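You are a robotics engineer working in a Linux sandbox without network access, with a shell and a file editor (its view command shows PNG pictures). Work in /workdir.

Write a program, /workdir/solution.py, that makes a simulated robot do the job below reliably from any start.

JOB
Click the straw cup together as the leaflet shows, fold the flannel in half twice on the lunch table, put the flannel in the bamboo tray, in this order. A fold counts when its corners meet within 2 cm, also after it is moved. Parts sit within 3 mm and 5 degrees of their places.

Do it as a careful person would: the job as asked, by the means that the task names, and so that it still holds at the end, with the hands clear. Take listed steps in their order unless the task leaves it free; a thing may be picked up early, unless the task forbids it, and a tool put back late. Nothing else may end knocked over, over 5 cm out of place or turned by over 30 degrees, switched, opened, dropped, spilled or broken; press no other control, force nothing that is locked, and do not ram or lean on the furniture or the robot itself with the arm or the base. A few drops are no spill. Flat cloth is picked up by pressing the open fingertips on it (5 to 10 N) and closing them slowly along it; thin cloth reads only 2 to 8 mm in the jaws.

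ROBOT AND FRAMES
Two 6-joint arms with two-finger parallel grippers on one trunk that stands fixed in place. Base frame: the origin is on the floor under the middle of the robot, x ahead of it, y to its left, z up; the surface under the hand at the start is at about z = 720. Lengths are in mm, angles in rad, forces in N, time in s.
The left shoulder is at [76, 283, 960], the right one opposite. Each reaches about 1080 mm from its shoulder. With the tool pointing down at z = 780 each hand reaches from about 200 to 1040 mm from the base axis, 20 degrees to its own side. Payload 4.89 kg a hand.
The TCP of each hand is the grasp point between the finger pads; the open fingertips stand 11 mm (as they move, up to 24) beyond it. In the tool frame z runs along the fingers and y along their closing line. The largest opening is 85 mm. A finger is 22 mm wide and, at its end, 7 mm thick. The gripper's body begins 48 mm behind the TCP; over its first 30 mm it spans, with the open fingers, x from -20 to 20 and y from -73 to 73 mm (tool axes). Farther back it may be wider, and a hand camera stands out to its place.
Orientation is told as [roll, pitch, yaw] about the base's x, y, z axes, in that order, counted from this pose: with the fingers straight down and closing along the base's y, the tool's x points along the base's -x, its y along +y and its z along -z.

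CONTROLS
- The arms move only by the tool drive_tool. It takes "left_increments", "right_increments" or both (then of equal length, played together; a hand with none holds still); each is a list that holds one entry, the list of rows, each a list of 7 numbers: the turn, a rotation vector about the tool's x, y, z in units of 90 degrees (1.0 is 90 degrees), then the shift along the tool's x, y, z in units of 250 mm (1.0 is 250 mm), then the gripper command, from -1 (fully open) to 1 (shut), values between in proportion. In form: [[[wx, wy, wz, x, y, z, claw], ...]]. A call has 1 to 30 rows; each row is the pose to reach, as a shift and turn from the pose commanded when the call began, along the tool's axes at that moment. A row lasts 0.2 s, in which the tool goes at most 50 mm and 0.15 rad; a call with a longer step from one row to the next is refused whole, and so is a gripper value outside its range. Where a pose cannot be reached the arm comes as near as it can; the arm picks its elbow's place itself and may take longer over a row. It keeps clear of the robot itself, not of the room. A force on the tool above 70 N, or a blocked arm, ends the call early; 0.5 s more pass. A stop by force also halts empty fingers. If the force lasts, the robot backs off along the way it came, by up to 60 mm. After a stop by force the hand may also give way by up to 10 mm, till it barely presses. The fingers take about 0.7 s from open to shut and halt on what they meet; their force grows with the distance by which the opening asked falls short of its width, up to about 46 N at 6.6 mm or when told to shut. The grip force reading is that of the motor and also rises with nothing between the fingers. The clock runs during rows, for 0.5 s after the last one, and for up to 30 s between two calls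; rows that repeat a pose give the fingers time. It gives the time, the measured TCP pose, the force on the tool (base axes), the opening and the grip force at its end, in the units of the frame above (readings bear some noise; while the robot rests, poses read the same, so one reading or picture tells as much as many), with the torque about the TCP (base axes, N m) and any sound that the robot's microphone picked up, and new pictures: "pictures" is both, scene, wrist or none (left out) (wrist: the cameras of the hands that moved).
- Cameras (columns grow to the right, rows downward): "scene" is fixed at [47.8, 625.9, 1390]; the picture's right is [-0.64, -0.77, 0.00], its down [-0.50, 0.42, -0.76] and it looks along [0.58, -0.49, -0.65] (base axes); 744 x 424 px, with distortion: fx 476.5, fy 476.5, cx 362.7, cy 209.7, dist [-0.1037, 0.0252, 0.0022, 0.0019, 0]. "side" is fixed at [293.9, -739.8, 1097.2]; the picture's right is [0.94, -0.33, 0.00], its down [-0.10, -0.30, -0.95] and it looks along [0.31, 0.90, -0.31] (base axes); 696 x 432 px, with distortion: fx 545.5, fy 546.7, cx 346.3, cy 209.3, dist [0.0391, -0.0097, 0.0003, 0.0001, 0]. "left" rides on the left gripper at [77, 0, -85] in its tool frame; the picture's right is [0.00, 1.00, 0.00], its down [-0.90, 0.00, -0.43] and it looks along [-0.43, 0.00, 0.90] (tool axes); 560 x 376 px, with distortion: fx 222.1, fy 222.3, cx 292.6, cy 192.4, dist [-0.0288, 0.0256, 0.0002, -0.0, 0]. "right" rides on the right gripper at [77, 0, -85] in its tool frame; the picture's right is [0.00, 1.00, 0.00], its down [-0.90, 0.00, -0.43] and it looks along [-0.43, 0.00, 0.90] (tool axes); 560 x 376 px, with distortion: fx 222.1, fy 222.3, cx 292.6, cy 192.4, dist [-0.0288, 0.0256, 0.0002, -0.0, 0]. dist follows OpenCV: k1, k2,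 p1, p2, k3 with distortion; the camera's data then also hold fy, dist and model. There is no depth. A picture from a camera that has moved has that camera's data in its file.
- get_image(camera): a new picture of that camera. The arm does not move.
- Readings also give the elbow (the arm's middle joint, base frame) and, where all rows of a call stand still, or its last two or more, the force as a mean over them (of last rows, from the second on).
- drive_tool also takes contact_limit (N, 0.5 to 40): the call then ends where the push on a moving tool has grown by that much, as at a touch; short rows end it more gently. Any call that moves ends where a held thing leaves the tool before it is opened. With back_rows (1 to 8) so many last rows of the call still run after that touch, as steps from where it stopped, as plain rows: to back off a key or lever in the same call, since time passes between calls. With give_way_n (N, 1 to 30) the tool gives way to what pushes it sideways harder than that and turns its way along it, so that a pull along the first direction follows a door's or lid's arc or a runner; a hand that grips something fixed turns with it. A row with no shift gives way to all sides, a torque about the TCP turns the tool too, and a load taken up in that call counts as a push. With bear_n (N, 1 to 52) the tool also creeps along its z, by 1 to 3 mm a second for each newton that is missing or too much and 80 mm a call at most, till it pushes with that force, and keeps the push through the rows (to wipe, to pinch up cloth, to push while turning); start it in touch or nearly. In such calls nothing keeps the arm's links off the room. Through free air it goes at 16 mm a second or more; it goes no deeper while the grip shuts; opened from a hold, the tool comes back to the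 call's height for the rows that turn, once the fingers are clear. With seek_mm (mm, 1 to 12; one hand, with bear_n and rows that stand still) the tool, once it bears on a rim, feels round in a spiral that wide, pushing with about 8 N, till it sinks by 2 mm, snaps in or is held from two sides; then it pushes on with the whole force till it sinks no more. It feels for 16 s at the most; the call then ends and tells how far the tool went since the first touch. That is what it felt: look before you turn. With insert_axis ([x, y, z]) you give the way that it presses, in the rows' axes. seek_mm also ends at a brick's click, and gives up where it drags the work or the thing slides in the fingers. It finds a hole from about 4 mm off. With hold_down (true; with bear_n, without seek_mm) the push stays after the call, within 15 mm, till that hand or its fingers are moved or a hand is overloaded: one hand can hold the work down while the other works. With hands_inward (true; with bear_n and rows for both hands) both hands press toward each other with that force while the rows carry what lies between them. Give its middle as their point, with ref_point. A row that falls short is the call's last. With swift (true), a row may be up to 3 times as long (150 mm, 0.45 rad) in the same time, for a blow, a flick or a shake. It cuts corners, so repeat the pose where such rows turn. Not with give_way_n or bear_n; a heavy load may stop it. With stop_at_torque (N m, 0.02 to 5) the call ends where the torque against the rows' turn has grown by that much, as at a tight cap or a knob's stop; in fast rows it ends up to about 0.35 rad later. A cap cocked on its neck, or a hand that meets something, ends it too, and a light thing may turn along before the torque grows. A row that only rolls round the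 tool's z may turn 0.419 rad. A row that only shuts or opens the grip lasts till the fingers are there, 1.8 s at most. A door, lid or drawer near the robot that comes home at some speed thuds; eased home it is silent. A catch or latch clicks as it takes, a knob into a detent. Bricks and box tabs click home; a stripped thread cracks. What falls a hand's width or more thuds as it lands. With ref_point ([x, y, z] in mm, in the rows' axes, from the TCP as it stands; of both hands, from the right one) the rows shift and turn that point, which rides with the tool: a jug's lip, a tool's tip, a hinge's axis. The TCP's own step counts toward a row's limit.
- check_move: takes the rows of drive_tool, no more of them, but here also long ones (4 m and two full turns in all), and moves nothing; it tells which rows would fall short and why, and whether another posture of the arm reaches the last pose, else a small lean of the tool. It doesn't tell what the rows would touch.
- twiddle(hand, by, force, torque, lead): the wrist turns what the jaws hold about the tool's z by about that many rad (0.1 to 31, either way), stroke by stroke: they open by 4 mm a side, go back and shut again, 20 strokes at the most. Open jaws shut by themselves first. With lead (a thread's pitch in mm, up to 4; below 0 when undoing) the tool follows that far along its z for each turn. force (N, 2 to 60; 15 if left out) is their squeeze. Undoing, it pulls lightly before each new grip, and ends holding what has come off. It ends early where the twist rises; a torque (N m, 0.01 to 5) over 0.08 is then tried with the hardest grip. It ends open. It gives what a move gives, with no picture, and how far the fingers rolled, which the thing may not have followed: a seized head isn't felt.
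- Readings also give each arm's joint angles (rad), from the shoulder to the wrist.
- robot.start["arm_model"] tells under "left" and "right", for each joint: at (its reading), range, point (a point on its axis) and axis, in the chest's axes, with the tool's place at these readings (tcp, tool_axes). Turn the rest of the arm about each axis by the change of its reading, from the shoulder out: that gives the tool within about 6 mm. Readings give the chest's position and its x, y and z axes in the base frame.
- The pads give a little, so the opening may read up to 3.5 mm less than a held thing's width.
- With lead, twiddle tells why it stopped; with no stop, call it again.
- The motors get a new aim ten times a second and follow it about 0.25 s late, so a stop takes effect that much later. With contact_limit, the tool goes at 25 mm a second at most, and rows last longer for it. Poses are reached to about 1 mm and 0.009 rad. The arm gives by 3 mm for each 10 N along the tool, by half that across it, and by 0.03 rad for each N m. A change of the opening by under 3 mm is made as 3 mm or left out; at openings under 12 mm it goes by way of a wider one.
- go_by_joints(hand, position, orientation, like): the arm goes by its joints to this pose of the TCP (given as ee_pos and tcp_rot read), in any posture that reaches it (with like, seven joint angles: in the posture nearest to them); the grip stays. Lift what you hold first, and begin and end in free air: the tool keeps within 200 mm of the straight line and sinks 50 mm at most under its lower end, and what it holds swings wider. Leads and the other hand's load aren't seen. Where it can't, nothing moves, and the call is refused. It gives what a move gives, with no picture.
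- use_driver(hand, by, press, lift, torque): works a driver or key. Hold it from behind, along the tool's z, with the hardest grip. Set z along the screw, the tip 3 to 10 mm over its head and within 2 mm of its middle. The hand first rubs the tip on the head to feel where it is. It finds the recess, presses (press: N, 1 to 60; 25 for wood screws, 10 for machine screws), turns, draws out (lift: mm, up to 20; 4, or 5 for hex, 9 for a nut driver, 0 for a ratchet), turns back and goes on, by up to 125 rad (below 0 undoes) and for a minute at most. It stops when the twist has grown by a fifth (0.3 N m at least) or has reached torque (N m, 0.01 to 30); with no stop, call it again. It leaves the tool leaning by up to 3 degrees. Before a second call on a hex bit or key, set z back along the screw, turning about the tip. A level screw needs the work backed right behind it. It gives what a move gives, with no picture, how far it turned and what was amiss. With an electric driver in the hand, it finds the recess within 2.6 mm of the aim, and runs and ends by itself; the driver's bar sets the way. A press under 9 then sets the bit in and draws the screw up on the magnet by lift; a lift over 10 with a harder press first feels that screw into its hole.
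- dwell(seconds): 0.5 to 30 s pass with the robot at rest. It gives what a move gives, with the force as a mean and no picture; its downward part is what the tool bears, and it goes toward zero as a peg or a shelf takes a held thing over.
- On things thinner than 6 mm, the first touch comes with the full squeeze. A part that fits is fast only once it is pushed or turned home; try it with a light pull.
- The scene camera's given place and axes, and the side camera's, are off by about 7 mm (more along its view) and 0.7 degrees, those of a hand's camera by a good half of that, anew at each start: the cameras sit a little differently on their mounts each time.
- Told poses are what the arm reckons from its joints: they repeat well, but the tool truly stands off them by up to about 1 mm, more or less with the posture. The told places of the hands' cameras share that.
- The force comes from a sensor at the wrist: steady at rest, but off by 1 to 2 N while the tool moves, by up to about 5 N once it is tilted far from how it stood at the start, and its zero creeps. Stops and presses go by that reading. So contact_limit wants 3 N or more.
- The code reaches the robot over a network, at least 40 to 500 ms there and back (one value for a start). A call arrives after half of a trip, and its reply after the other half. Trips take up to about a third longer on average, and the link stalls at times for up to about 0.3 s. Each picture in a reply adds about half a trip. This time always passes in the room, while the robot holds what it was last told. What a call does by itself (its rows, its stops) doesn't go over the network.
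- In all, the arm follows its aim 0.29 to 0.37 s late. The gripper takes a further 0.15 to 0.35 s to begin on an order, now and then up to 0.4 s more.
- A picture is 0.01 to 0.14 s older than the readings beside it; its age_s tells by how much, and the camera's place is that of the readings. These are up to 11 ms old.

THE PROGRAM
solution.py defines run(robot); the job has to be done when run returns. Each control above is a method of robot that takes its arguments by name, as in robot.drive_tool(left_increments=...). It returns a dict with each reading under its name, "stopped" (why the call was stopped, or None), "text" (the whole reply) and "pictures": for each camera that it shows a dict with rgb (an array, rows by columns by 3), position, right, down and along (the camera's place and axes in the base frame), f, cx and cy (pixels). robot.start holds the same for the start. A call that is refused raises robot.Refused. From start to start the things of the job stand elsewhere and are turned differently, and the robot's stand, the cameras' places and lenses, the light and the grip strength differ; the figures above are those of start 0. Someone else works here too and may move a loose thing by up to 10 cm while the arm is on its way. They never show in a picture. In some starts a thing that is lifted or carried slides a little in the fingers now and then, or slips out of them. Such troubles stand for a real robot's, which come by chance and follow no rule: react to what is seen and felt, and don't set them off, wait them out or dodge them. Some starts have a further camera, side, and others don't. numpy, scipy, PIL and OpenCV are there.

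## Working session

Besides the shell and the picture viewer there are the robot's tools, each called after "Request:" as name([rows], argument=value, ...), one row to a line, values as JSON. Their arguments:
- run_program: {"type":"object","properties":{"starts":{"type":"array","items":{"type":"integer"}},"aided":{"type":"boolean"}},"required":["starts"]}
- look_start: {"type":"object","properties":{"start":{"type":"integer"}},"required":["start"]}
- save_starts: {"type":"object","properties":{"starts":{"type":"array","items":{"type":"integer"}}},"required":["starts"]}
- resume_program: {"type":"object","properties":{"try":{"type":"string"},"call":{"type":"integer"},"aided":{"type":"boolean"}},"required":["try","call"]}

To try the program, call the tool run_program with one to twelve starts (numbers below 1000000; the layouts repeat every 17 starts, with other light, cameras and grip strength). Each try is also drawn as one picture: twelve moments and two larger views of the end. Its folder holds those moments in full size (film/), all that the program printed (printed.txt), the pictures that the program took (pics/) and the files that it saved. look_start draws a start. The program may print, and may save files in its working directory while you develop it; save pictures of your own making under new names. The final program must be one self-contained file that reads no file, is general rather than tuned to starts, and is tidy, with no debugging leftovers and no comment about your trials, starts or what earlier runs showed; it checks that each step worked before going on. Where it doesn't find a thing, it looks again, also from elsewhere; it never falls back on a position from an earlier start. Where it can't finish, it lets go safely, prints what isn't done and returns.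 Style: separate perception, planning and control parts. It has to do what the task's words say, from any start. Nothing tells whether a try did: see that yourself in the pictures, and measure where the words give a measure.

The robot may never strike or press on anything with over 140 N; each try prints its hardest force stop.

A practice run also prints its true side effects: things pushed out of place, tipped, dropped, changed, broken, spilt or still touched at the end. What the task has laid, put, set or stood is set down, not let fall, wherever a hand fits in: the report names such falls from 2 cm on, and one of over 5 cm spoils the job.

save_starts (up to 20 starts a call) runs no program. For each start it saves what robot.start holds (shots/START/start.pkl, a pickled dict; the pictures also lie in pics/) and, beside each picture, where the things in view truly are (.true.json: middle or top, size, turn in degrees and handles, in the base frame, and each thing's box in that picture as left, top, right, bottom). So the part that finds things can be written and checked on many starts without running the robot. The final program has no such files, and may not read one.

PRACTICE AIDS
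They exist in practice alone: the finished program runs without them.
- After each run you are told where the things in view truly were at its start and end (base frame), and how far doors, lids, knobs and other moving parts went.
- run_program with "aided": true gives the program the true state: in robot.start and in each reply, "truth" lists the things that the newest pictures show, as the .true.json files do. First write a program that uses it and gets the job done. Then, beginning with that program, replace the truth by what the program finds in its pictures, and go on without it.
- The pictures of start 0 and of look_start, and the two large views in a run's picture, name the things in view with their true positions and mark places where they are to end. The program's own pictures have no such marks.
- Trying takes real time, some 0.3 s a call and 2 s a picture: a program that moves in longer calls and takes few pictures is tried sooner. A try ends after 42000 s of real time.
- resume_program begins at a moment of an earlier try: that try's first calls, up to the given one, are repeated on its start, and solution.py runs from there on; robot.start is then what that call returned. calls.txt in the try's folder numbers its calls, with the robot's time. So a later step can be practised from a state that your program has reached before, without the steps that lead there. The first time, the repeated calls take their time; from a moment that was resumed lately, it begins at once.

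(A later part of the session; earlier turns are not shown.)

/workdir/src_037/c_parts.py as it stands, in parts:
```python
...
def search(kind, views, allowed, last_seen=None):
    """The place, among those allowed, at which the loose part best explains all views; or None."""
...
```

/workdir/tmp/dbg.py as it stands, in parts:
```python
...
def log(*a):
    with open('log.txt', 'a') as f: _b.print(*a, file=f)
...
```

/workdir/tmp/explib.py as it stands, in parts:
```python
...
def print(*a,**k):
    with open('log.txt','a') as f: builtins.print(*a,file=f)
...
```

```bash
cd /workdir; cat > tmp/tp.py <<'E'
import sys,glob,re,numpy as np
for d in sorted(glob.glob(f'/workdir/runs/{sys.argv[1]}_start*')):
    L=open(d+'/log.txt').read().split('\n'); stage=None; print(d[-3:],[l for l in L if l.startswith('VAR')])
    for l in L:
        m=re.match(r'>> (lay_out|fold_once|fold_again|put_in_tray)',l)
        if m: stage=m[1]
        if l.startswith('TAMPING'): a=np.radians(float(l.split()[2])); R=np.array([[np.cos(a),-np.sin(a)],[np.sin(a),np.cos(a)]]); m0=None; print('  --')
        if l.startswith('   CLOTH'):
            C=np.array(eval(re.search(r'\[\[.*?\]\]',l)[0]))
            if stage=='lay_out': c0=C.mean(0); idx=[int(np.argmax((C-c0)@d)) for d in ([-1,1,0],[1,1,0],[1,-1,0],[-1,-1,0])]
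            elif 'TAMP' in l:
                C=C[idx]; tag=l.split('TAMP ')[1].split(' [')[0]
                if m0 is None: m0=C[:,:2].mean(0)
                D=np.c_[(C[:,:2]-m0)@R,C[:,2]]
                if 'in' not in tag or len(sys.argv)>2: print(f"   {tag:12s} {l.split('max ')[1]:>3s}",str(D.round().astype(int).tolist()).replace(' ',''))
E
python3 tmp/tp.py 038; python3 tmp/fs2.py 038
```

```text
306 ['VAR 0 18']
  --
   before        20 [[-2,-7,3],[1,-6,9],[5,12,13],[-3,0,25]]
   out0 w85      15 [[-2,-5,3],[1,-5,9],[5,7,13],[-3,2,25]]
   out4 w85       9 [[-2,-4,3],[1,-6,9],[4,2,14],[-3,2,24]]
   out8 w85      11 [[-3,-5,3],[0,-5,9],[5,3,15],[-3,5,22]]
   after         11 [[-3,-5,3],[0,-5,9],[5,3,15],[-3,5,22]]
  --
   before        19 [[-2,-3,8],[2,-7,13],[3,-2,18],[-4,12,27]]
   out0 w85      16 [[1,1,8],[4,-1,13],[8,2,18],[-3,13,27]]
   out4 w85      17 [[3,1,8],[5,-3,12],[7,1,17],[-3,12,27]]
   out8 w85      15 [[3,1,8],[5,-2,13],[8,1,20],[-2,11,26]]
307 ['VAR 1 27']
  --
   before        16 [[-1,0,3],[4,-5,10],[-6,8,15],[2,-4,23]]
   out0 w85      17 [[-1,0,3],[4,-5,10],[-6,9,15],[2,-2,24]]
   out4 w85      19 [[-1,1,3],[4,-6,11],[-6,10,14],[2,-1,24]]
   out8 w85      19 [[-1,1,3],[3,-6,11],[-6,11,14],[2,-1,25]]
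   after         19 [[-1,1,3],[3,-6,11],[-6,11,14],[2,-1,25]]
  --
   before        13 [[2,1,8],[4,-7,13],[-5,2,19],[-2,5,24]]
   out0 w85      14 [[2,1,8],[7,-5,13],[-4,4,19],[-1,4,25]]
   out4 w85      15 [[2,1,8],[7,-8,13],[-3,3,20],[-1,2,25]]
   out8 w85      16 [[2,-1,8],[6,-11,13],[-2,3,20],[-1,0,25]]
   out13 w85     15 [[2,-1,8],[5,-12,13],[-3,1,19],[0,2,25]]
   after         15 [[2,-1,8],[5,-12,13],[-3,1,19],[0,2,25]]
308 ['VAR 2 0']
  --
   before        18 [[-2,-1,3],[-2,4,9],[6,-9,11],[-3,6,22]]
   -1out0 f36    16 [[-2,1,3],[-1,6,9],[4,-7,8],[-3,8,22]]
   -1out6 f36    16 [[-4,3,3],[-3,8,9],[4,-5,6],[-3,10,22]]
   after         16 [[-4,3,3],[-3,8,9],[4,-5,6],[-3,10,22]]
   1out0 f36     16 [[-3,2,3],[-3,8,9],[4,-5,6],[-4,9,22]]
   1out6 f36     17 [[-3,1,3],[-3,6,9],[4,-6,6],[-5,9,22]]
   after         17 [[-3,1,3],[-3,6,9],[4,-6,6],[-5,9,22]]
  --
   before        24 [[-3,4,8],[-2,2,13],[5,-14,15],[0,9,19]]
   -1out0 f24    23 [[-4,6,8],[-2,2,12],[4,-14,7],[-3,8,18]]
   -1out6 f24    24 [[-4,6,8],[-3,2,12],[4,-15,7],[-3,8,17]]
   -1out12 f24   24 [[-4,5,8],[-3,3,13],[4,-15,7],[-3,8,18]]
   after         26 [[-3,6,8],[-3,3,13],[7,-15,14],[-2,10,17]]
   1out0 f24     25 [[-4,5,8],[-1,3,13],[7,-16,14],[-1,8,18]]
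   1out6 f24     25 [[-5,3,8],[-2,1,13],[6,-16,14],[-2,7,17]]
   1out12 f24    24 [[-6,0,8],[-4,-3,13],[4,-20,14],[-3,3,17]]
   after         24 [[-6,0,8],[-4,-3,13],[4,-20,14],[-3,3,17]]
309 ['VAR 3 18']
  --
   before        24 [[2,0,3],[6,-9,10],[-10,8,15],[2,1,24]]
   out0 w85      24 [[2,1,3],[7,-6,9],[-11,10,15],[2,3,25]]
   out4 w85      24 [[1,3,3],[6,-4,9],[-12,13,15],[4,3,24]]
   out8 w85      19 [[2,2,3],[6,1,9],[-10,11,14],[3,-2,24]]
   after         19 [[2,2,3],[6,1,9],[-10,11,14],[3,-2,24]]
  --
   before        22 [[4,3,8],[9,-7,15],[-11,2,22],[-2,2,27]]
   out0 w75      23 [[7,1,8],[10,-8,14],[-11,2,22],[-2,2,27]]
   out4 w75      25 [[7,1,8],[12,-7,13],[-11,2,22],[-2,1,28]]
   out8 w75      24 [[7,0,8],[13,-7,13],[-9,2,23],[-2,0,29]]
   out13 w75     24 [[6,15,8],[14,3,23],[-9,12,30],[-1,10,37]]
   after         24 [[6,15,8],[14,3,23],[-9,12,30],[-1,10,37]]
311 ['VAR 5 27']
  --
   before         9 [[1,2,3],[4,0,13],[-5,-2,16],[0,0,24]]
   out0 w85       9 [[1,2,3],[5,-1,13],[-4,-2,17],[0,-1,24]]
   out4 w85       8 [[0,1,3],[4,-2,14],[-4,-1,17],[0,-3,23]]
   out8 w85       9 [[0,1,3],[5,-3,13],[-3,1,16],[-1,-2,25]]
   after          9 [[0,1,3],[5,-3,13],[-3,1,16],[-1,-2,25]]
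  --
   before        18 [[-5,8,8],[7,-6,8],[-1,-8,18],[-1,5,21]]
   out0 w85      17 [[-3,10,8],[9,-2,8],[1,-7,15],[0,3,24]]
   out4 w85      16 [[-1,12,8],[10,0,8],[3,-2,15],[1,5,25]]
   out8 w85      17 [[-1,11,8],[11,-1,8],[4,-4,15],[2,3,25]]
   out13 w85     19 [[-2,10,8],[10,-5,8],[5,-5,15],[2,2,25]]
   after         18 [[-1,11,8],[10,-3,8],[5,-5,15],[2,2,24]]
312 ['VAR 6 0']
  --
   before         5 [[0,-1,3],[1,-1,9],[-2,-1,15],[1,4,20]]
   -1out0 f36     5 [[0,-1,3],[1,-1,9],[-1,0,15],[1,4,20]]
   -1out6 f36     6 [[-2,1,3],[-1,1,9],[-1,3,15],[0,7,21]]
   after          6 [[-2,1,3],[-1,1,9],[-1,3,15],[0,7,21]]
   1out0 f36      6 [[-2,1,3],[-1,1,9],[-1,3,15],[0,7,21]]
   1out6 f36      5 [[-2,0,3],[-1,0,9],[-1,2,15],[-3,5,21]]
   after          5 [[-2,0,3],[-1,0,9],[-1,2,15],[-3,5,21]]
  --
   before        14 [[-2,4,8],[1,-6,11],[1,-5,17],[0,8,22]]
   -1out0 f24    12 [[-1,4,8],[0,-4,11],[0,-4,17],[0,8,22]]
   -1out6 f24    12 [[-1,4,8],[0,-2,11],[0,-3,17],[-1,8,23]]
   -1out12 f24   12 [[-1,6,8],[0,-2,11],[0,-2,16],[-1,9,23]]
   after         12 [[-1,6,8],[0,-2,11],[0,-2,16],[-1,9,23]]
   1out0 f22     13 [[-1,4,8],[-1,-3,11],[0,-3,16],[-1,9,23]]
   1out6 f22     13 [[-2,4,8],[-1,-4,11],[0,-4,17],[-2,9,22]]
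   1out12 f22    13 [[-6,0,8],[-4,-8,11],[-3,-8,17],[-6,5,22]]
   after         13 [[-6,0,8],[-4,-8,11],[-3,-8,17],[-6,5,22]]
317 ['VAR 11 18']
  --
   before        11 [[-4,-4,3],[-2,-3,9],[6,2,14],[0,5,25]]
   out0 w85      11 [[-4,-4,3],[-2,-3,9],[5,2,13],[0,4,23]]
   out4 w85      11 [[-3,-3,3],[-2,-2,9],[7,1,13],[-1,5,22]]
   out8 w85      11 [[-3,-3,3],[-3,-2,9],[7,0,12],[-1,5,21]]
   after         11 [[-3,-3,3],[-3,-2,9],[7,0,12],[-1,5,21]]
  --
   before        13 [[-1,-1,8],[-2,-2,14],[6,-4,18],[-3,6,26]]
   out0 w49      19 [[-1,-3,8],[-2,-4,13],[5,-7,16],[1,12,16]]
   out4 w49      18 [[-1,0,8],[-2,-2,13],[7,-5,16],[2,13,17]]
   out8 w49      20 [[-3,1,8],[-3,-2,12],[7,-6,15],[0,13,16]]
   out13 w49     21 [[-4,3,8],[-4,-3,10],[6,-4,14],[-2,16,14]]
   after         16 [[-1,1,8],[1,-2,13],[9,-4,18],[7,12,22]]
318 ['VAR 12 27']
  --
   before        95 [[19,15,5],[-15,-56,3],[6,36,8],[-10,5,17]]
319 ['VAR 13 0']
  --
   before        13 [[-4,0,3],[-2,-2,9],[2,7,14],[4,-6,24]]
   -1out0 f36    13 [[-3,1,3],[-2,0,9],[2,9,14],[2,-4,24]]
   -1out6 f36    13 [[-4,4,3],[-3,2,9],[0,11,14],[2,-2,23]]
   after         13 [[-4,4,3],[-3,2,9],[0,11,14],[2,-2,23]]
   1out0 f36     12 [[-4,4,3],[-2,1,9],[1,10,14],[2,-2,23]]
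   1out6 f36     11 [[-3,1,3],[-2,0,9],[-1,8,14],[2,-3,23]]
   after         11 [[-3,1,3],[-2,0,9],[-1,8,14],[2,-3,23]]
  --
   before        15 [[1,8,8],[4,-1,12],[-1,-7,18],[-4,0,25]]
   -1out0 f30    14 [[1,9,8],[4,0,12],[-1,-5,18],[-4,0,25]]
   -1out6 f30    14 [[1,11,8],[4,3,12],[-1,-4,18],[-4,2,26]]
   -1out12 f30   14 [[0,13,8],[3,5,12],[-3,0,18],[-6,5,26]]
   after         14 [[0,13,8],[3,5,12],[-3,0,18],[-6,5,26]]
   1out0 f20     13 [[-2,12,8],[3,4,12],[-2,-1,18],[-6,6,26]]
   1out6 f20     11 [[-4,10,8],[3,4,13],[-2,-2,18],[-6,6,26]]
   1out12 f20    11 [[-4,8,8],[2,3,13],[-2,-3,18],[-6,4,26]]
   after         11 [[-4,8,8],[2,3,13],[-2,-3,18],[-6,4,26]]
320 ['VAR 14 18']
  --
   before        22 [[1,-7,3],[2,-5,13],[-3,14,14],[0,-1,23]]
   out0 w85      19 [[0,-5,3],[2,-2,13],[-2,13,14],[1,0,24]]
   out4 w85      17 [[0,-4,3],[2,-2,14],[-1,13,14],[3,0,27]]
   out8 w85      13 [[0,-2,3],[2,0,13],[-1,10,14],[3,-3,25]]
   after         13 [[0,-2,3],[2,0,13],[-1,10,14],[3,-3,25]]
  --
   before         9 [[1,1,8],[4,-1,16],[-5,2,20],[0,-2,25]]
   out0 w65      12 [[5,0,8],[6,-2,17],[-5,4,20],[0,0,25]]
   out4 w65      15 [[7,-2,8],[8,-2,17],[-4,6,20],[1,0,24]]
   out8 w65      13 [[7,-3,8],[8,-1,16],[-2,6,20],[1,-1,25]]
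321 ['VAR 15 27']
322 ['VAR 16 0']
  --
   before        17 [[-2,-3,3],[2,-6,9],[1,11,14],[-1,-3,31]]
   -1out0 f36    18 [[-3,-2,3],[1,-5,9],[1,13,14],[-2,0,32]]
   -1out6 f36    18 [[-4,0,3],[-2,-2,9],[0,16,14],[-2,3,32]]
   after         18 [[-4,0,3],[-2,-2,9],[0,16,14],[-2,3,32]]
   1out0 f36     16 [[-4,0,3],[-2,-3,9],[-3,13,14],[-2,2,32]]
   1out6 f36     15 [[-4,-2,3],[-2,-5,9],[-7,10,15],[-3,1,31]]
   after         15 [[-4,-2,3],[-2,-5,9],[-7,10,15],[-3,1,31]]
  --
   before        16 [[0,0,8],[4,-7,13],[-3,7,19],[-1,0,22]]
   -1out0 f28    14 [[1,1,8],[2,-5,13],[-3,8,18],[-2,2,22]]
   -1out6 f28    15 [[-1,4,8],[2,-3,13],[-5,11,18],[-3,3,22]]
   -1out12 f28   15 [[-3,7,8],[-1,2,13],[-8,16,18],[-5,8,22]]
   after         15 [[-3,7,8],[-1,2,13],[-8,16,18],[-5,8,22]]
038_start306 018 
   spread: (0.38 y217 t55) (0.39 y73 t56) f4/-0 g4.2 f3/-1 g6.5 (1.0 y88 t11 [296,296,298,298]r8) (1.0 y88 t11 [296,296,298,298]r8) 
   fold_o: f5/-0 f5/-0 g4.2 z14,11 g2,10 s0,26 t26 [298,150,298,142]r12 
   fold_a: f7/-1 g7.2 MAX 20 [[3,1],[19,-8],[4,-6]] z[3,9,13,25] t36 [143,145,147,151]r7 MAX 11 [[2,2],[11,1],[6,-7]] z[3,9,15,22] t36 [143,152,147,149]r11 
   put_in: f14/-0 g12.2 MAX 19 [[0,5],[4,3],[9,-11]] z[8,13,18,27] t34 [153,151,159,150]r9 !!!! CAP
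038_start307 127 
   spread: (0.38 y217 t55) (0.42 y61 t51) f4/-0 g3.9 f4/-0 g5.9 (1.0 y29 t15 [294,294,295,297]r8) (1.0 y29 t15 [294,294,295,297]r8) 
   fold_o: SLIDE (1.0 y62 t15 [301,287,298,299]r7) f5/-0 f4/-1 g3.5 z17,20 g-1,1 s7,36 t34 [300,144,294,144]r6 
   fold_a: f7/-0 g6.2 MAX 16 [[0,7],[2,-9],[-1,5]] z[3,10,15,23] t38 [141,157,146,144]r6 MAX 19 [[-2,8],[4,-10],[0,4]] z[3,11,14,25] t38 [139,160,149,141]r6 
   put_in: f12/-1 g10.9 MAX 13 [[-4,7],[-3,-6],[1,-5]] z[8,13,19,24] t39 [159,148,155,153]r12
038_start308 20 
   spread: (0.35 y164 t54) (0.42 y5 t51) f5/-1 g3.4 f4/-1 g6.1 (1.0 y11 t11 [291,294,296,300]r8) (1.0 y11 t11 [291,294,296,300]r8) 
   fold_o: f5/-0 f5/-1 g2.3 z21,12 g-2,6 s-6,33 t30 [292,142,299,145]r9 
   fold_a: f7/-0 g6.5 MAX 18 [[3,-3],[-1,12],[5,-5]] z[3,9,11,22] t36 [162,145,147,149]r11 MAX 17 [[5,-3],[0,10],[5,-6]] z[3,9,6,22] t35 [152,148,151,146]r8 
   put_in: f14/-0 g12.2 MAX 24 [[-1,3],[-7,19],[5,-1]] z[8,13,15,19] t40 [153,153,157,165]r17
038_start309 318 
   spread: (0.38 y167 t55) (0.41 y17 t49) f4/-0 g3.6 f5/0 g5.6 (1.0 y8 t12 [292,300,298,296]r7) (1.0 y8 t12 [292,300,298,296]r7) 
   fold_o: f5/1 f5/-0 g3.2 z17,16 g-5,-2 s9,45 t35 [299,137,294,144]r11 
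   fold_a: f9/0 g6.4 MAX 24 [[-5,9],[-2,-15],[1,-1]] z[3,10,15,24] t36 [135,150,138,152]r7 MAX 19 [[2,4],[-1,-15],[-2,4]] z[3,9,14,24] t36 [137,154,142,148]r6 
   put_in: f14/-0 g10.8 MAX 22 [[-4,10],[-10,-11],[-4,-5]] z[8,15,22,27] t40 [161,145,161,154]r10
038_start311 527 
   spread: (0.36 y213 t55) (0.38 y80 t52) f5/-0 g4.5 f3/-1 g4.5 (1.0 y48 t11 [290,290,292,295]r5) (1.0 y48 t11 [290,290,292,295]r5) 
   fold_o: SLIDE (1.0 y70 t12 [295,285,294,295]r6) f4/-1 f5/-0 g4.0 z24,17 g-4,-1 s-2,28 t24 [294,142,291,141]r9 
   fold_a: f6/-2 g6.7 MAX 9 [[1,3],[-7,-1],[-2,1]] z[3,13,16,24] t43 [132,150,140,148]r6 MAX 9 [[0,6],[-3,-2],[-3,2]] z[3,13,16,25] t43 [133,155,140,140]r5 
   put_in: f13/-1 g11.2 MAX 18 [[-3,18],[-10,13],[0,5]] z[8,8,18,21] t36 [157,156,158,156]r10
038_start312 60 
   spread: (0.37 y216 t55) (0.39 y72 t54) f4/-1 g4.0 f4/-0 g7.6 (1.0 y57 t18 [294,298,297,297]r8) (1.0 y57 t18 [294,298,297,297]r8) 
   fold_o: f5/0 f5/-1 g3.6 z16,15 g0,3 s1,28 t24 [293,141,296,145]r6 
   fold_a: f7/-0 g6.8 MAX 5 [[1,1],[-1,-1],[4,-3]] z[3,9,15,20] t33 [143,152,148,151]r6 MAX 5 [[1,1],[2,-1],[3,-4]] z[3,9,15,21] t34 [141,157,151,146]r5 
   put_in: f13/-0 g12.0 MAX 14 [[-5,9],[-4,8],[4,-1]] z[8,11,17,22] t35 [150,149,161,152]r12
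038_start317 1118 
   spread: (0.38 y117 t55) (0.4 y-26 t49) f4/-1 g4.7 f4/-0 g5.9 (1.0 y-30 t15 [294,298,297,295]r9) (1.0 y-30 t15 [294,298,297,295]r9) 
   fold_o: f5/-0 f4/-1 g3.9 z15,12 g1,10 s0,34 t28 [296,144,301,145]r9 
   fold_a: f7/-1 g7.0 MAX 11 [[2,0],[11,3],[9,-4]] z[3,9,14,25] t37 [153,145,149,155]r11 MAX 11 [[1,0],[10,6],[7,-4]] z[3,9,12,21] t36 [152,151,150,155]r15 
   put_in: f14/-1 g10.5 MAX 13 [[-1,1],[4,7],[3,-6]] z[8,14,18,26] t41 [155,152,151,139]r9
038_start318 1227 
   spread: (0.37 y268 t55) (0.36 y97 t52) (0.36 y85 t53) (0.37 y76 t54) f3/-1 g4.4 f4/-0 g3.7 (0.85 y114 t28 [238,295,258,285]r11) 
   spread: (0.85 y114 t28 [242,300,265,292]r12) f3/-1 g4.8 f6/-0 g5.5 (0.94 y146 t34 [313,294,241,306]r22) (0.94 y146 t34 [313,294,241,306]r22) 
   spread: (0.94 y146 t34 [319,300,246,313]r23) (0.95 y82 t26 [317,303,257,299]r27) f3/-1 g4.4 f4/-1 g4.8 (1.0 y110 t17 [294,293,294,292]r7) 
   fold_o: SLIDE (1.0 y127 t17 [300,290,293,296]r7) f4/2 f4/-1 g2.3 !!ot between the fingers z4,10 g-79,27 s10,37 t26 [284,135,302,168]r16 
   fold_a: f7/-0 g6.9 MAX 95 [[-73,30],[5,-24],[-28,-12]] z[5,3,8,17] t47 [140,119,168,187]r60 !!!! CAP
038_start319 130 
   spread: (0.38 y167 t55) (0.42 y10 t50) f4/-0 g4.0 f3/-1 g5.6 (1.0 y3 t12 [288,295,293,292]r7) (1.0 y3 t12 [288,295,293,292]r7) 
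   fold_o: f4/-1 f5/-0 g2.8 z11,13 g0,6 s2,35 t28 [295,141,295,142]r9 
   fold_a: f7/-1 g6.8 MAX 13 [[0,2],[9,-1],[1,9]] z[3,9,14,24] t39 [134,146,152,139]r7 MAX 11 [[0,2],[6,-2],[0,7]] z[3,9,14,23] t38 [132,149,152,140]r8 
   put_in: f12/-1 g12.8 MAX 15 [[-5,8],[-13,8],[-9,1]] z[8,12,18,25] t38 [147,155,162,159]r10
038_start320 1418 
   spread: (0.36 y117 t55) (0.39 y-28 t53) f4/-0 g5.2 f4/-0 g5.6 (1.0 y-20 t10 [291,294,298,300]r6) (1.0 y-20 t10 [291,294,298,300]r6) 
   fold_o: f5/-0 f5/-1 g2.4 z25,12 g-4,6 s-4,39 t37 [291,142,299,145]r9 
   fold_a: f7/-1 g7.2 MAX 22 [[2,-1],[14,-17],[4,-5]] z[3,13,14,23] t46 [135,146,156,148]r15 MAX 13 [[3,0],[9,-9],[2,2]] z[3,13,14,25] t45 [133,154,157,146]r13 
   put_in: f13/-1 g13.6 MAX 9 [[0,3],[-4,-6],[-3,0]] z[8,16,20,25] t46 [155,156,152,137]r9 !!!! CAP
038_start321 1527 
   spread: (0.36 y215 t55) (0.41 y58 t53) f5/0 g3.8 f4/-0 g5.9 (1.0 y49 t12 [305,308,311,309]r9) (1.0 y49 t12 [305,308,311,309]r9) 
   fold_o: f5/-0 f5/-0 !!!! CAP
038_start322 160 
   spread: (0.38 y117 t55) (0.43 y-26 t49) f4/-1 g3.9 f3/-1 g5.9 (1.0 y11 t10 [302,303,299,300]r10) (1.0 y11 t10 [302,303,299,300]r10) 
   fold_o: SLIDE (0.99 y-20 t10 [303,303,303,297]r9) f3/-2 f5/-1 g3.1 z16,21 g-1,8 s4,35 t33 [304,148,305,148]r10 
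   fold_a: f6/-2 g6.6 MAX 17 [[1,4],[13,-8],[1,0]] z[3,9,14,31] t39 [144,158,153,141]r8 MAX 15 [[0,4],[7,-10],[3,-1]] z[3,9,15,31] t38 [143,157,153,147]r8 
   put_in: f13/-1 g11.7 MAX 16 [[-3,8],[3,-7],[-1,-1]] z[8,13,19,22] t39 [153,155,149,147]r8 !!!! CAP
```

```bash
cd /workdir; grep -v "^<< find\|^>> observe" runs/038_start321/log.txt | cut -c1-190 | tail -120
```

```text
   328.7 r n16 [682.7, -176.9, 245.0] > [682.4, -176.2, 245.4] y21 l0 F[-0.4, -0.8, 0.3] g85.0/0.1 wrist  
   332.6 r n16 [659.9, -166.9, 245.0] > [660.1, -166.3, 244.8] y111 l0 F[0.1, -0.8, -0.2] g85.0/0.1 wrist  
<< search holder holder mid [709.8, -44.7, 16.6] ax [0.013, -0.013, 1.0] ERR [1.0, 9.1, -6.4] tilt 1/0
<< search liner None
<< search band band mid [686.8, -269.0, 6.4] ax [-0.149, 0.363, 0.92] ERR [-0.2, -6.0, -8.6] tilt 23/0
<< search lid lid mid [593.3, -171.1, 7.7] ax [-0.071, -0.128, 0.989] ERR [-6.7, -1.1, -14.3] tilt 8/0
<< search straw straw mid [703.3, -371.9, 53.7] ax [-0.031, 0.069, 0.997] ERR [8.3, -31.9, -16.3] tilt 4/0
<< search mouthpiece mouthpiece mid [584.1, -267.6, -4.5] ax [0.055, 0.004, 0.998] ERR [-10.9, -12.6, -27.5] tilt 3/0
<< search cover cover mid [591.0, -344.9, 22.9] ax [-0.009, 0.002, 1.0] ERR [-9.0, -19.9, -19.1] tilt 1/0
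   EDGE 397.0 -403.0 board Rect([637.5, -247.9, 8.0] 2.5) [645.0, -245.0, 742.0] mount [0.0, 0.0, 0.0, 0.0, 0.0, 0.0] table 720.0
   SEEN holder mid [709.8, -44.7, 16.6] ax [0.013, -0.013, 1.0] ERR [1.0, 9.1, -6.4] tilt 1/0
   SEEN liner mid [690.0, -167.0, 53.0] ax [0.0, 0.0, 1.0] ERR [0.0, 0.0, 0.0] tilt 0/0
   SEEN band mid [686.8, -269.0, 6.4] ax [-0.149, 0.363, 0.92] ERR [-0.2, -6.0, -8.6] tilt 23/0
   SEEN lid mid [593.3, -171.1, 7.7] ax [-0.071, -0.128, 0.989] ERR [-6.7, -1.1, -14.3] tilt 8/0
   SEEN straw mid [703.3, -371.9, 53.7] ax [-0.031, 0.069, 0.997] ERR [8.3, -31.9, -16.3] tilt 4/0
   SEEN mouthpiece mid [584.1, -267.6, -4.5] ax [0.055, 0.004, 0.998] ERR [-10.9, -12.6, -27.5] tilt 3/0
   SEEN cover mid [591.0, -344.9, 22.9] ax [-0.009, 0.002, 1.0] ERR [-9.0, -19.9, -19.1] tilt 1/0
>> look_closely holder
   341.2 r n14 [667.1, -89.0, 140.0] > [666.9, -87.8, 140.1] y183 l0 F[-0.2, -1.0, 0.2] g60.5/0.0 wrist  
   343.2 r n6 [662.7, -5.1, 140.0] > [661.7, -4.4, 140.1] y183 l0 F[-0.3, -1.1, 0.3] g60.5/0.0 wrist  
   345.1 r n6 [709.8, -44.7, 140.0] > [709.4, -44.1, 140.6] y183 l0 F[-1.0, 0.2, 0.1] g60.5/0.0 wrist  
<< search holder holder mid [717.5, -55.3, 40.4] ax [-0.02, -0.008, 1.0] ERR [8.3, -1.5, 17.4] tilt 1/0
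<< look_closely  holder mid [717.4, -55.1, 31.0] ax [0.0, 0.0, 1.0] ERR [8.4, -1.1, 8.0] tilt 0/0
   347.0 r n4 [662.5, -52.2, 140.0] > [662.4, -51.7, 140.7] y177 l0 F[0.2, -0.3, 0.3] g44.4/0.0  
   350.2 r n13 [662.5, -52.2, 75.9] > [662.0, -51.2, 75.7] y177 l0 F[-0.4, -0.5, 1.0] g44.4/0.0 6  
   351.5 r n3 [662.5, -52.2, 75.9] > [662.1, -51.2, 75.9] y177 l0 F[-0.4, -0.3, 0.9] g44.4/0.0 wrist  
   AGREE 0.20 holder mid [718.0, -54.3, 31.0] ax [0.0, -0.001, 1.0] ERR [9.0, -0.3, 8.0] tilt 0/0
<< reach_for  (holder mid [717.4, -55.1, 31.0] ax [0.0, 0.0, 1.0] ERR [8.4, -1.1, 8.0] tilt 0/0, Way([662.5, -52.2, 75.9] yaw 177 lean 0))
   353.3 r n2 [662.5, -52.2, 75.9] > [662.0, -51.3, 75.8] y177 l0 F[-0.5, -1.1, 1.1] g5.2/38.3  
   359.9 r n30 [497.0, -228.6, 130.9] > [497.1, -228.4, 131.6] y90 l0 F[0.1, -0.3, -1.1] g5.2/38.3  
   362.0 r n7 [497.0, -371.4, 79.9] > [496.3, -371.1, 79.5] y90 l0 F[0.1, -0.4, -0.5] g5.2/37.9  
   363.3 r n5 [497.0, -371.4, 65.9] > [496.7, -370.8, 75.6] y90 l0 F[0.0, -0.5, 1.0] g5.2/38.2 4 stopped in row 4 (right hand): the force on the tool changed by as much as  
   364.8 r n1 [496.7, -370.8, 75.6] > [496.6, -370.8, 75.6] y90 l0 F[0.2, -0.6, 0.8] g44.1/0.0  
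>> look_closely holder
   366.7 r n6 [455.0, -381.4, 110.0] > [455.2, -381.4, 110.1] y90 l0 F[-0.1, -0.5, 0.9] g59.8/0.1 wrist  
   368.6 r n6 [539.0, -381.4, 110.0] > [539.0, -381.5, 109.9] y90 l0 F[-0.2, -0.8, 0.2] g59.8/0.1 wrist  
   370.5 r n6 [497.0, -426.4, 110.0] > [497.0, -426.6, 110.1] y90 l0 F[-0.1, -0.1, 0.5] g59.8/0.0 wrist  
<< search holder holder mid [494.5, -427.2, 39.9] ax [-0.009, 0.003, 1.0] ERR [-1.6, -9.2, 16.9] tilt 1/0
<< look_closely  holder mid [494.6, -426.5, 31.0] ax [0.0, 0.0, 1.0] ERR [-1.4, -8.5, 8.0] tilt 0/0
>> lay_out
>> corners_to_lift
   374.8 r n16 [567.0, -384.4, 260.0] > [567.6, -385.0, 259.9] y-0 l0 F[-0.9, -0.8, 0.2] g84.7/0.1  
   377.2 l n9 [711.4, 195.6, 325.1] > [710.8, 195.7, 324.7] y0 l8 F[0.7, -0.3, -0.1] g85.0/0.1 wrist  
<< observe  Patch(whole True area 0.365 c [651.0, 210.0] hd -6.4 sides [232.0, 340.0, 58.0, 231.0] rag 60 corners [[592.0, 294.0], [476.0, 94.0], [799.0, 201.0], [820.0, 255.0]] tips [[596.1
   CLOTH seen [[550.0, 207.0, 3.0], [632.0, 133.0, 3.0], [819.0, 223.0, 3.0], [607.0, 297.0, 20.0]] open 0.36 top 55.0 c [645.0, 195.0] max 269
>> slide left [651.1, 210.3, 0.0] [577.0, 40.6, 0.0] -45.00
   381.1 l n15 [651.1, 210.3, 75.0] > [650.8, 210.1, 74.7] y70 l0 F[0.8, 0.3, 0.1] g85.0/0.0  
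   384.9 l n17 [651.1, 210.3, 8.0] > [651.5, 210.0, 21.2] y70 l0 F[-0.7, -0.1, 3.0] g85.0/0.4 4 stopped in row 16 (left hand): the force on the tool changed by as much as  
   388.0 l n12 [577.0, 40.6, 23.7] > [575.7, 41.6, 22.4] y25 l0 F[-0.3, 1.2, 1.5] g85.0/0.0  
   389.1 l n2 [575.7, 41.6, 72.4] > [576.0, 41.2, 72.7] y25 l0 F[-0.2, -0.2, 0.0] g85.0/0.1  
   391.5 l n9 [666.4, 40.6, 285.1] > [667.1, 39.9, 285.5] y0 l8 F[0.1, 0.3, 0.1] g85.0/0.1 wrist  
   393.3 l n5 [645.2, 46.3, 320.1] > [646.4, 45.5, 320.7] y0 l8 F[0.6, 0.1, 0.0] g85.0/0.0 wrist  
<< observe  Patch(whole True area 0.410 c [581.0, 46.0] hd 41.9 sides [251.0, 125.0, 285.0, 214.0] rag 55 corners [[407.0, 49.0], [637.0, -51.0], [762.0, -52.0], [584.0, 171.0]] tips [[430.0
   CLOTH seen [[502.0, 105.0, 3.0], [505.0, 9.0, 3.0], [714.0, -52.0, 3.0], [590.0, 168.0, 6.0]] open 0.41 top 53.0 c [567.0, 39.0] max 264
<< corners_to_lift  (Tip([706.0, -50.0] 137 f11), Tip([581.0, 168.0] -96 f10))
   396.1 l n10 [597.0, 375.6, 250.0] > [597.2, 375.1, 251.6] y0 l0 F[0.4, -0.5, 0.5] g85.0/0.2  
>> pinch . 9
   399.1 r n12 [694.1, -39.4, 51.1] > [694.2, -39.3, 51.7] y50 l2 F[-0.1, -0.4, 0.5] g73.8/0.0  
>> feel_heights right .
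   400.2 r n2 [694.1, -39.4, 35.1] > [694.4, -39.8, 35.6] y50 l2 F[-0.4, -0.3, 1.0] g73.8/0.1  
   402.3 r n12 [694.1, -39.4, 0.1] > [694.9, -40.0, 20.8] y50 l2 F[0.0, -0.6, 2.2] g73.8/0.4 3.5 stopped in row 8 (right hand): the force on the tool changed by as much as  
   403.4 r n2 [696.0, -41.0, 27.3] > [696.1, -40.4, 27.1] y50 l10 F[-0.2, -0.4, 0.0] g73.8/0.1  
   404.7 r n12 [696.0, -41.0, -7.7] > [695.9, -40.8, 21.9] y50 l9 F[-0.3, -0.6, 0.1] g73.8/0.0 3.5 stopped in row 4 (right hand): the force on the tool changed by as much as  
<< feel_heights  (4.65, 0.24)
   411.7 r n30 [679.4, -26.9, 22.9] > [680.7, -27.4, 25.5] y50 l5 F[2.0, -1.6, 6.0] g29.0/1.0  
   417.0 r n19 [673.8, -22.1, 23.2] > [674.0, -22.1, 25.5] y50 l18 F[-1.3, -0.3, 4.8] g3.8/39.4  
   418.0 r n2 [673.8, -22.1, 38.2] > [673.7, -22.4, 38.0] y50 l18 F[0.0, -0.2, -0.2] g3.8/39.8  
<< pinch  4.65
>> pinch . 9
   420.5 l n9 [580.2, 152.9, 51.1] > [579.9, 152.3, 52.2] y-3 l2 F[0.0, 0.3, 1.1] g74.5/0.1  
>> feel_heights left .
   421.6 l n2 [580.2, 152.9, 35.1] > [579.9, 152.0, 36.3] y-3 l2 F[-0.1, 0.1, -0.3] g74.5/0.1  
   423.7 l n12 [580.2, 152.9, 0.1] > [580.1, 151.8, 20.3] y-3 l2 F[-0.3, 0.0, 2.3] g74.5/0.1 3.5 stopped in row 8 (left hand): the force on the tool changed by as much as w 
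   424.7 l n2 [580.3, 155.4, 26.8] > [579.9, 155.6, 27.1] y-3 l9 F[0.2, 0.1, -0.4] g74.5/0.1  
   426.1 l n12 [580.3, 155.4, -8.2] > [580.3, 155.7, 21.5] y-3 l9 F[0.4, -0.6, 0.9] g74.5/0.4 3.5 stopped in row 4 (left hand): the force on the tool changed by as much as w 
<< feel_heights  (4.15, -0.16)
   433.2 l n30 [579.1, 133.6, 22.5] > [580.0, 134.7, 25.4] y-3 l5 F[1.2, 4.0, 6.6] g28.7/1.1  
   437.8 l n19 [578.7, 126.1, 22.8] > [579.3, 126.9, 25.6] y-3 l18 F[0.7, 2.9, 6.8] g5.9/27.1  
   438.8 l n2 [578.7, 126.1, 37.8] > [578.4, 126.3, 37.4] y-3 l18 F[0.9, 0.1, -0.7] g5.9/26.9  
<< pinch  4.15
   442.2 l n13 [552.0, 162.6, 350.0] > [551.3, 164.4, 349.7] y-70 l0 F[0.2, -0.1, -0.2] g2.8/16.0  
   442.2 r n13 [552.0, -27.4, 350.0] > [551.6, -26.5, 349.8] y70 l0 F[-0.5, -0.9, 0.0] g3.8/39.9  
   446.0 l n24 [552.0, 232.6, 350.0] > [551.5, 205.0, 349.1] y-70 l1 F[0.1, -1.5, -0.4] g3.1/16.2 3 stopped in row 16 (right hand): the force on the tool changed by as much as 
   446.0 r n24 [552.0, -97.4, 350.0] > [551.7, -66.8, 349.6] y70 l0 F[-0.5, 1.5, 0.5] g3.8/40.1 3 stopped in row 16 (right hand): the force on the tool changed by as much as 
   452.7 l n29 [705.0, 194.0, 34.0] > [705.5, 197.1, 36.1] y-45 l0 F[0.4, -0.6, 3.6] g2.8/16.2  
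   452.7 r n29 [705.0, -55.8, 34.0] > [703.8, -56.9, 33.6] y45 l0 F[-0.4, -0.6, 1.1] g3.8/40.1  
   455.6 l n11 [747.4, 236.4, 124.0] > [747.8, 238.7, 125.1] y-45 l0 F[0.2, -0.3, 0.3] g24.1/0.1  
   455.6 r n11 [747.4, -98.2, 124.0] > [746.9, -98.5, 123.6] y45 l0 F[-0.2, -0.3, -0.1] g24.1/0.0  
>> lies_neatly 0
   458.1 l n9 [597.0, 375.6, 250.0] > [597.2, 376.2, 249.5] y0 l0 F[0.4, 0.3, 0.2] g85.0/0.0  
   460.7 r n10 [686.4, 55.6, 325.1] > [686.0, 56.3, 324.6] y0 l8 F[0.2, -0.5, 0.1] g84.7/0.0 wrist  
   462.6 r n5 [663.2, 48.8, 360.1] > [662.9, 48.8, 359.5] y0 l8 F[0.0, -0.4, 0.4] g84.7/0.1 wrist  
<< observe  Patch(whole True area 1.112 c [599.0, 50.0] hd 3.2 sides [305.0, 308.0, 311.0, 309.0] rag 9 corners [[431.0, 194.0], [458.0, -110.0], [766.0, -98.0], [739.0, 212.0]] tips [[435.8
   CLOTH seen [[448.0, 188.0, 3.0], [472.0, -103.0, 4.0], [763.0, -89.0, 3.0], [741.0, 200.0, 12.0]] open 1.0 top 12.0 c [606.0, 48.0] max 419
<< observe  Patch(whole True area 1.112 c [605.0, 50.0] hd 3.2 sides [305.0, 308.0, 311.0, 309.0] rag 9 corners [[436.0, 194.0], [464.0, -110.0], [772.0, -98.0], [745.0, 212.0]] tips [[441.8
   CLOTH seen [[448.0, 188.0, 3.0], [472.0, -103.0, 4.0], [763.0, -89.0, 3.0], [741.0, 200.0, 12.0]] open 1.0 top 12.0 c [606.0, 48.0] max 419
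<< lies_neatly  True
>> fold_once
>> keep_to_the_strip
>> pinch . 11
   465.4 l n10 [736.6, 202.6, 57.1] > [735.9, 202.6, 56.5] y-44 l4 F[0.0, 0.6, 0.7] g45.8/0.1 wrist  
   465.4 r n10 [763.2, -88.8, 57.1] > [762.1, -89.3, 56.9] y44 l4 F[-0.4, -0.6, 0.9] g45.8/0.1 wrist  
   CLOTH peek [[448.0, 188.0, 3.0], [472.0, -103.0, 4.0], [763.0, -89.0, 3.0], [741.0, 200.0, 12.0]] open 1.0 top 12.0 c [606.0, 48.0] max 419
>> feel_heights left .
   466.6 l n2 [736.6, 202.6, 41.1] > [736.3, 202.5, 40.9] y-44 l4 F[0.2, 0.5, 1.0] g45.8/0.1  
   468.6 l n12 [736.6, 202.6, 6.1] > [736.6, 202.5, 27.6] y-44 l4 F[-0.3, -0.1, 3.0] g45.8/0.4 3.5 stopped in row 7 (left hand): the force on the tool changed by as much as w 
   469.9 l n3 [740.6, 206.9, 34.2] > [740.4, 207.1, 33.5] y-44 l13 F[0.1, 0.1, -0.5] g45.8/0.0  
   471.3 l n12 [740.6, 206.9, -0.8] > [740.8, 207.1, 27.5] y-44 l13 F[0.4, 0.4, 0.3] g45.8/0.1 3.5 stopped in row 4 (left hand): the force on the tool changed by as much as w 
<< feel_heights  (4.55, -0.11)
>> feel_heights right .
   472.3 r n2 [763.2, -88.8, 41.1] > [762.1, -89.9, 40.4] y44 l4 F[0.0, 0.0, 0.9] g45.8/0.0  
   474.3 r n12 [763.2, -88.8, 6.1] > [762.8, -89.8, 27.6] y44 l4 F[-0.7, -1.0, 2.6] g45.8/0.0 3.5 stopped in row 7 (right hand): the force on the tool changed by as much as  
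   475.6 r n3 [767.3, -93.1, 34.2] > [766.3, -92.9, 34.0] y44 l13 F[-0.4, -0.7, 0.1] g45.8/0.0  
   477.1 r n12 [767.3, -93.1, -0.8] > [766.6, -93.0, 27.5] y44 l13 F[-0.5, -0.5, 0.9] g45.8/0.1 3.5 stopped in row 4 (right hand): the force on the tool changed by as much as  
<< feel_heights  (4.55, -0.11)
   495.4 l n30 [725.2, 190.7, 24.0] > [725.9, 190.9, 26.9] y-44 l7 F[1.8, 0.9, 5.8] g2.8/39.8 wrist  
   495.4 r n30 [751.8, -76.9, 24.0] > [751.9, -76.8, 26.7] y44 l7 F[-1.2, -0.8, 6.5] g2.4/39.4 wrist  
   CLOTH peek [[448.0, 188.0, 3.0], [472.0, -103.0, 4.0], [751.0, -74.0, 5.0], [728.0, 187.0, 16.0]] open 1.0 top 16.0 c [607.0, 48.0] max 401
!! CAP
REAL 867
```

View /workdir/runs/038_start318/film.png

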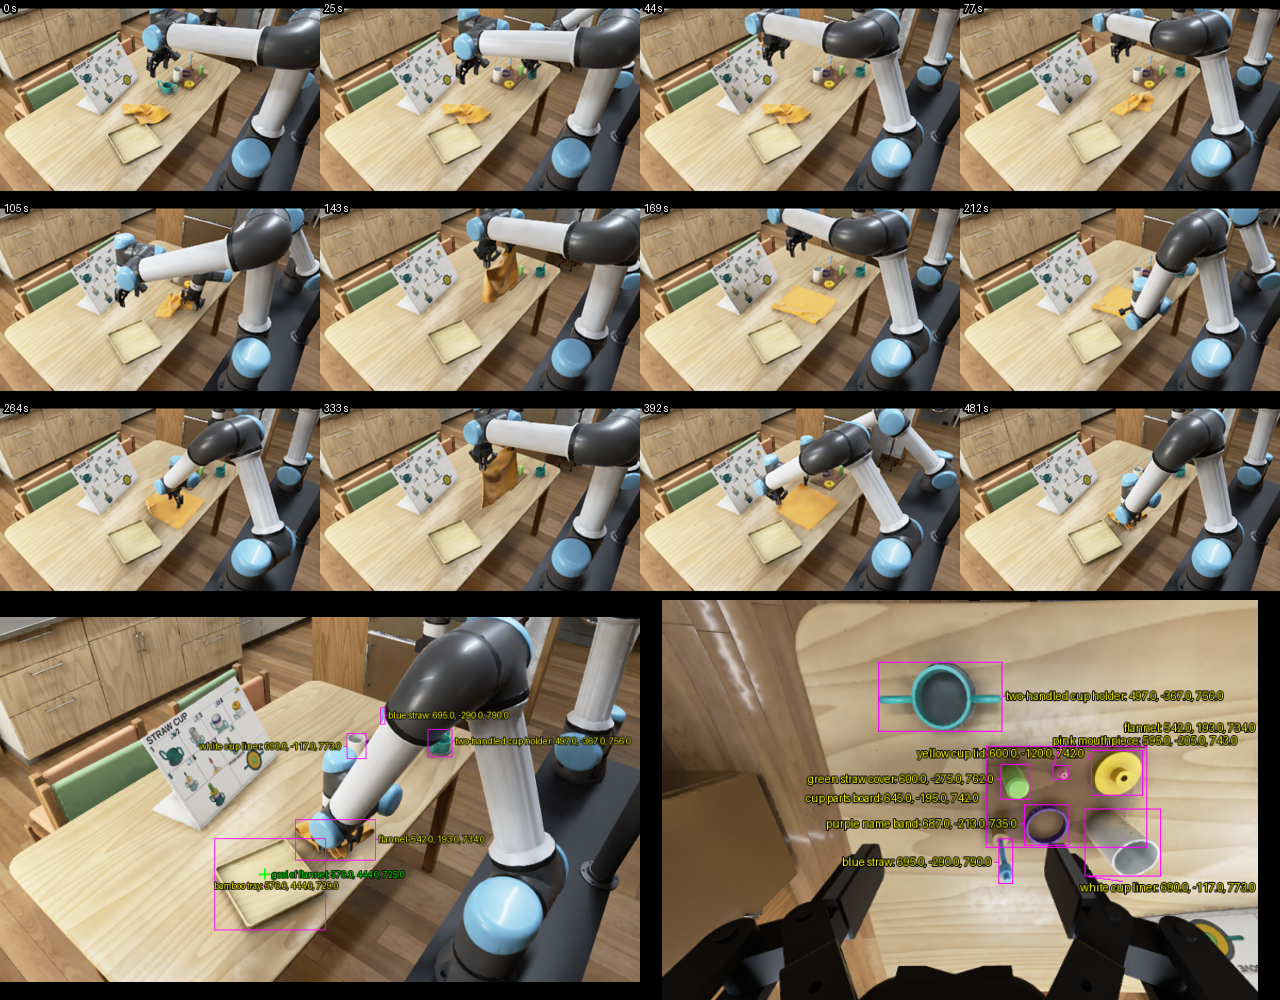

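```bash
cd /workdir; cat > tmp/dec.py <<'E'
import sys,glob,re,numpy as np
np.set_printoptions(precision=1,suppress=True,linewidth=200)
rows=[]
for b in sys.argv[1:]:
  for d in sorted(glob.glob(f'/workdir/runs/{b}_start*')):
    L=open(d+'/log.txt').read().split('\n'); stage=None; C0=None; H={}; done=False; pin=False
    for l in L:
        m=re.match(r'>> (lay_out|fold_once|fold_again|put_in_tray)',l)
        if m: stage=m[1]
        if l.startswith('>> pinch') and stage=='fold_once': pin=True
        if l.startswith('<< observe') and not pin: seen=np.array(eval(re.search(r'corners (\[\[.*?\]\])',l)[1]))
        m=re.match(r'   [\d.]+ ([lr]) n\d+ (\[.*?\]) > (\[.*?\])',l)
        if m and pin: H.setdefault(m[1],[]).append(np.array(eval(m[3])))
        if l.startswith('   CLOTH'):
            C=np.array(eval(re.search(r'\[\[.*?\]\]',l)[0]))
            if not pin:
                c0=C.mean(0); idx=[int(np.argmax((C-c0)@d)) for d in ([-1,1,0],[-1,-1,0],[1,-1,0],[1,1,0])]; C0=C[idx]
            elif 'peek' in l: last={k:v[-1] for k,v in H.items()}
            elif 'seen' in l and not done and stage=='fold_once':
                done=True; C=C[idx]; u=(C0[0]-C0[1])[:2]; u/=np.linalg.norm(u); R=np.array([[-u[1],u[0]],u]).T
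                e=(seen-C0[:,:2])@R; mv=(C-C0)[:2,:2]@R
                res=[(C[3]-C[0])[:2]@R,(C[2]-C[1])[:2]@R]
                hand=[(C[3,:2]-seen[0])@R,(C[2,:2]-seen[1])@R]
                r=np.r_[e.ravel(),mv.ravel(),np.ravel(hand),np.ravel(res),C0[2,2],C0[3,2],np.degrees(np.arctan2(-u[0],u[1]))]
                if np.abs(r[16:20]).max()<60: rows.append(r); print(d[-3:],'err',' '.join(f'{a:3.0f},{b:3.0f}' for a,b in e),'moved',' '.join(f'{a:3.0f},{b:3.0f}' for a,b in mv),'vs seen',' '.join(f'{a:3.0f},{b:3.0f}' for a,b in hand),'result',' '.join(f'{a:3.0f},{b:3.0f}' for a,b in res),r[20:])
A=np.array(rows); print('mean',A.mean(0)); print('sd  ',A.std(0))
E
python3 tmp/dec.py 037; python3 tmp/dec.py 038
```

```text
289 err   7,  7   3, -5  -4, -2  -5, 10 moved   8, -3  -1, -3 vs seen  -3,  1  -3, 40 result  -4, 11   1, 38 [ 3.  13.   5.5]
290 err   2,  1   4, -5  -0, -5  -1,  5 moved   5, -4  -4, -3 vs seen  -4,  2  -6, 38 result  -7,  7   2, 36 [ 3.  11.  -0.6]
291 err   4,  0   4, -1  -2, -0   1,  3 moved   3, -3  -5, -0 vs seen  -9, -1  -4, 31 result  -8,  2   5, 30 [3.  3.  1.4]
292 err   3, -2   7, -1  -4, -2  -1,  7 moved   1, -1  -1,  1 vs seen   0,  0  -4, 34 result   2, -1   5, 31 [ 3.  11.   4.5]
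294 err   4,  1   6, -2  -4, -3   1,  6 moved   3, -3  -4, -0 vs seen -11, -1  -8, 33 result -10,  3   2, 31 [3.  3.  0.4]
295 err   2,  2   5, -2  -4, -1  -2,  8 moved   2, -2  -4, -1 vs seen  -6,  2  -9, 31 result  -6,  6   0, 30 [3.  8.  1.2]
300 err   5, -3   4, -3  -5,  1   2,  7 moved   3, -4  -2, -1 vs seen  -2, -4  -3, 32 result   0, -3   3, 30 [3.  7.  1.8]
301 err   5,  2   8, -2  -5, -4  -2,  7 moved   3, -2  -5, -0 vs seen  -8, -2  -8, 30 result  -6,  2   5, 28 [3.  4.  2.2]
302 err   5,  0   4, -3  -3, -2  -0,  6 moved   3, -2  -2, -0 vs seen   0,  0  -2, 31 result   2,  2   4, 28 [ 3.  11.   2.3]
303 err   5,  2   7, -3  -4, -5  -1,  8 moved   4, -3  -1, -3 vs seen  -2, -5  -8, 35 result  -1, -0   0, 35 [3.  9.  1.6]
304 err   4, -1   3, -3  -3, -5  -0,  6 moved   1, -3  -7, -0 vs seen  -6,  3 -10, 34 result  -3,  5   0, 31 [3.  7.  1.2]
305 err   5,  1   7, -2  -3, -4  -3,  6 moved   7,  0  -4, -2 vs seen  -0,  1 -10, 32 result  -2,  2   1, 32 [ 3.  10.   0.4]
mean [ 4.3  0.9  5.3 -2.6 -3.3 -2.8 -1.   6.5  3.7 -2.5 -3.3 -1.1 -4.2 -0.4 -6.2 33.3 -3.6  2.9  2.4 31.8  3.   8.1  1.8]
sd   [1.4 2.3 1.6 1.2 1.3 1.9 1.8 1.6 2.1 1.1 1.9 1.3 3.6 2.3 2.8 2.9 3.8 3.6 1.8 3.  0.  3.2 1.6]
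306 err   4,  0   5, -3   1, -2  -3,  7 moved   0, -1  -2, -2 vs seen  -2, -1   3, 27 result   2,  0  10, 26 [ 3.  11.   0.6]
307 err   4,  5   2, -1   0, -3  -1,  7 moved   5, -5  -3, -1 vs seen   0, -3  -7, 36 result  -1,  7  -2, 36 [ 3.  15.   4.1]
308 err   4, -1   4,  0  -3, -1   2,  3 moved   2, -1  -1,  1 vs seen  -3, -6  -3, 34 result  -1, -6   2, 33 [3.  3.  6.1]
309 err   4,  0   6, -1  -4, -5  -1,  7 moved   9,-11  19, -4 vs seen   0, -2   9, 41 result  -5,  9  -4, 45 [ 3.  12.   2.6]
311 err   1, -2   0, -1  -2,  2   4,  3 moved   3, -2  -3, -0 vs seen  -2, -2  -6, 29 result  -4, -2  -3, 28 [3.  3.  4.8]
312 err   5,  1   7, -3  -4, -4  -2,  9 moved   7, -3  -2, -1 vs seen   2, -3  -7, 30 result  -0,  1   2, 28 [ 3.  18.   2.2]
317 err   4, -1   9, -3  -3, -3  -3,  8 moved   4, -2  -2, -4 vs seen   1, -1  -2, 33 result   1,  0   9, 34 [ 3.  15.   1.4]
319 err   1, -2   5,  1  -1, -2   1,  5 moved   9, -1  -3, -3 vs seen   8,  3  -3, 31 result  -0,  2   5, 35 [3.  9.  1.2]
320 err   4, -2   3,  0   0,  0  -2,  4 moved   0, -3  -4, -0 vs seen  -8, -5  -1, 39 result  -4, -4   6, 39 [3.  3.  0.4]
322 err   5,  3   9, -5  -3, -7  -3,  9 moved   3, -3  -4, -1 vs seen  -3, -2  -5, 39 result  -1,  4   8, 35 [ 3.   7.  -0.4]
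mean [ 3.6  0.2  5.  -1.5 -1.8 -2.6 -1.   6.2  4.3 -3.  -0.5 -1.6 -0.7 -2.2 -2.1 33.8 -1.4  1.   3.4 34.   3.   9.6  2.3]
sd   [1.3 2.2 2.7 1.8 1.7 2.4 2.2 2.1 3.2 2.8 6.6 1.6 3.9 2.4 4.7 4.6 2.2 4.4 4.8 5.3 0.  5.2 2. ]
```

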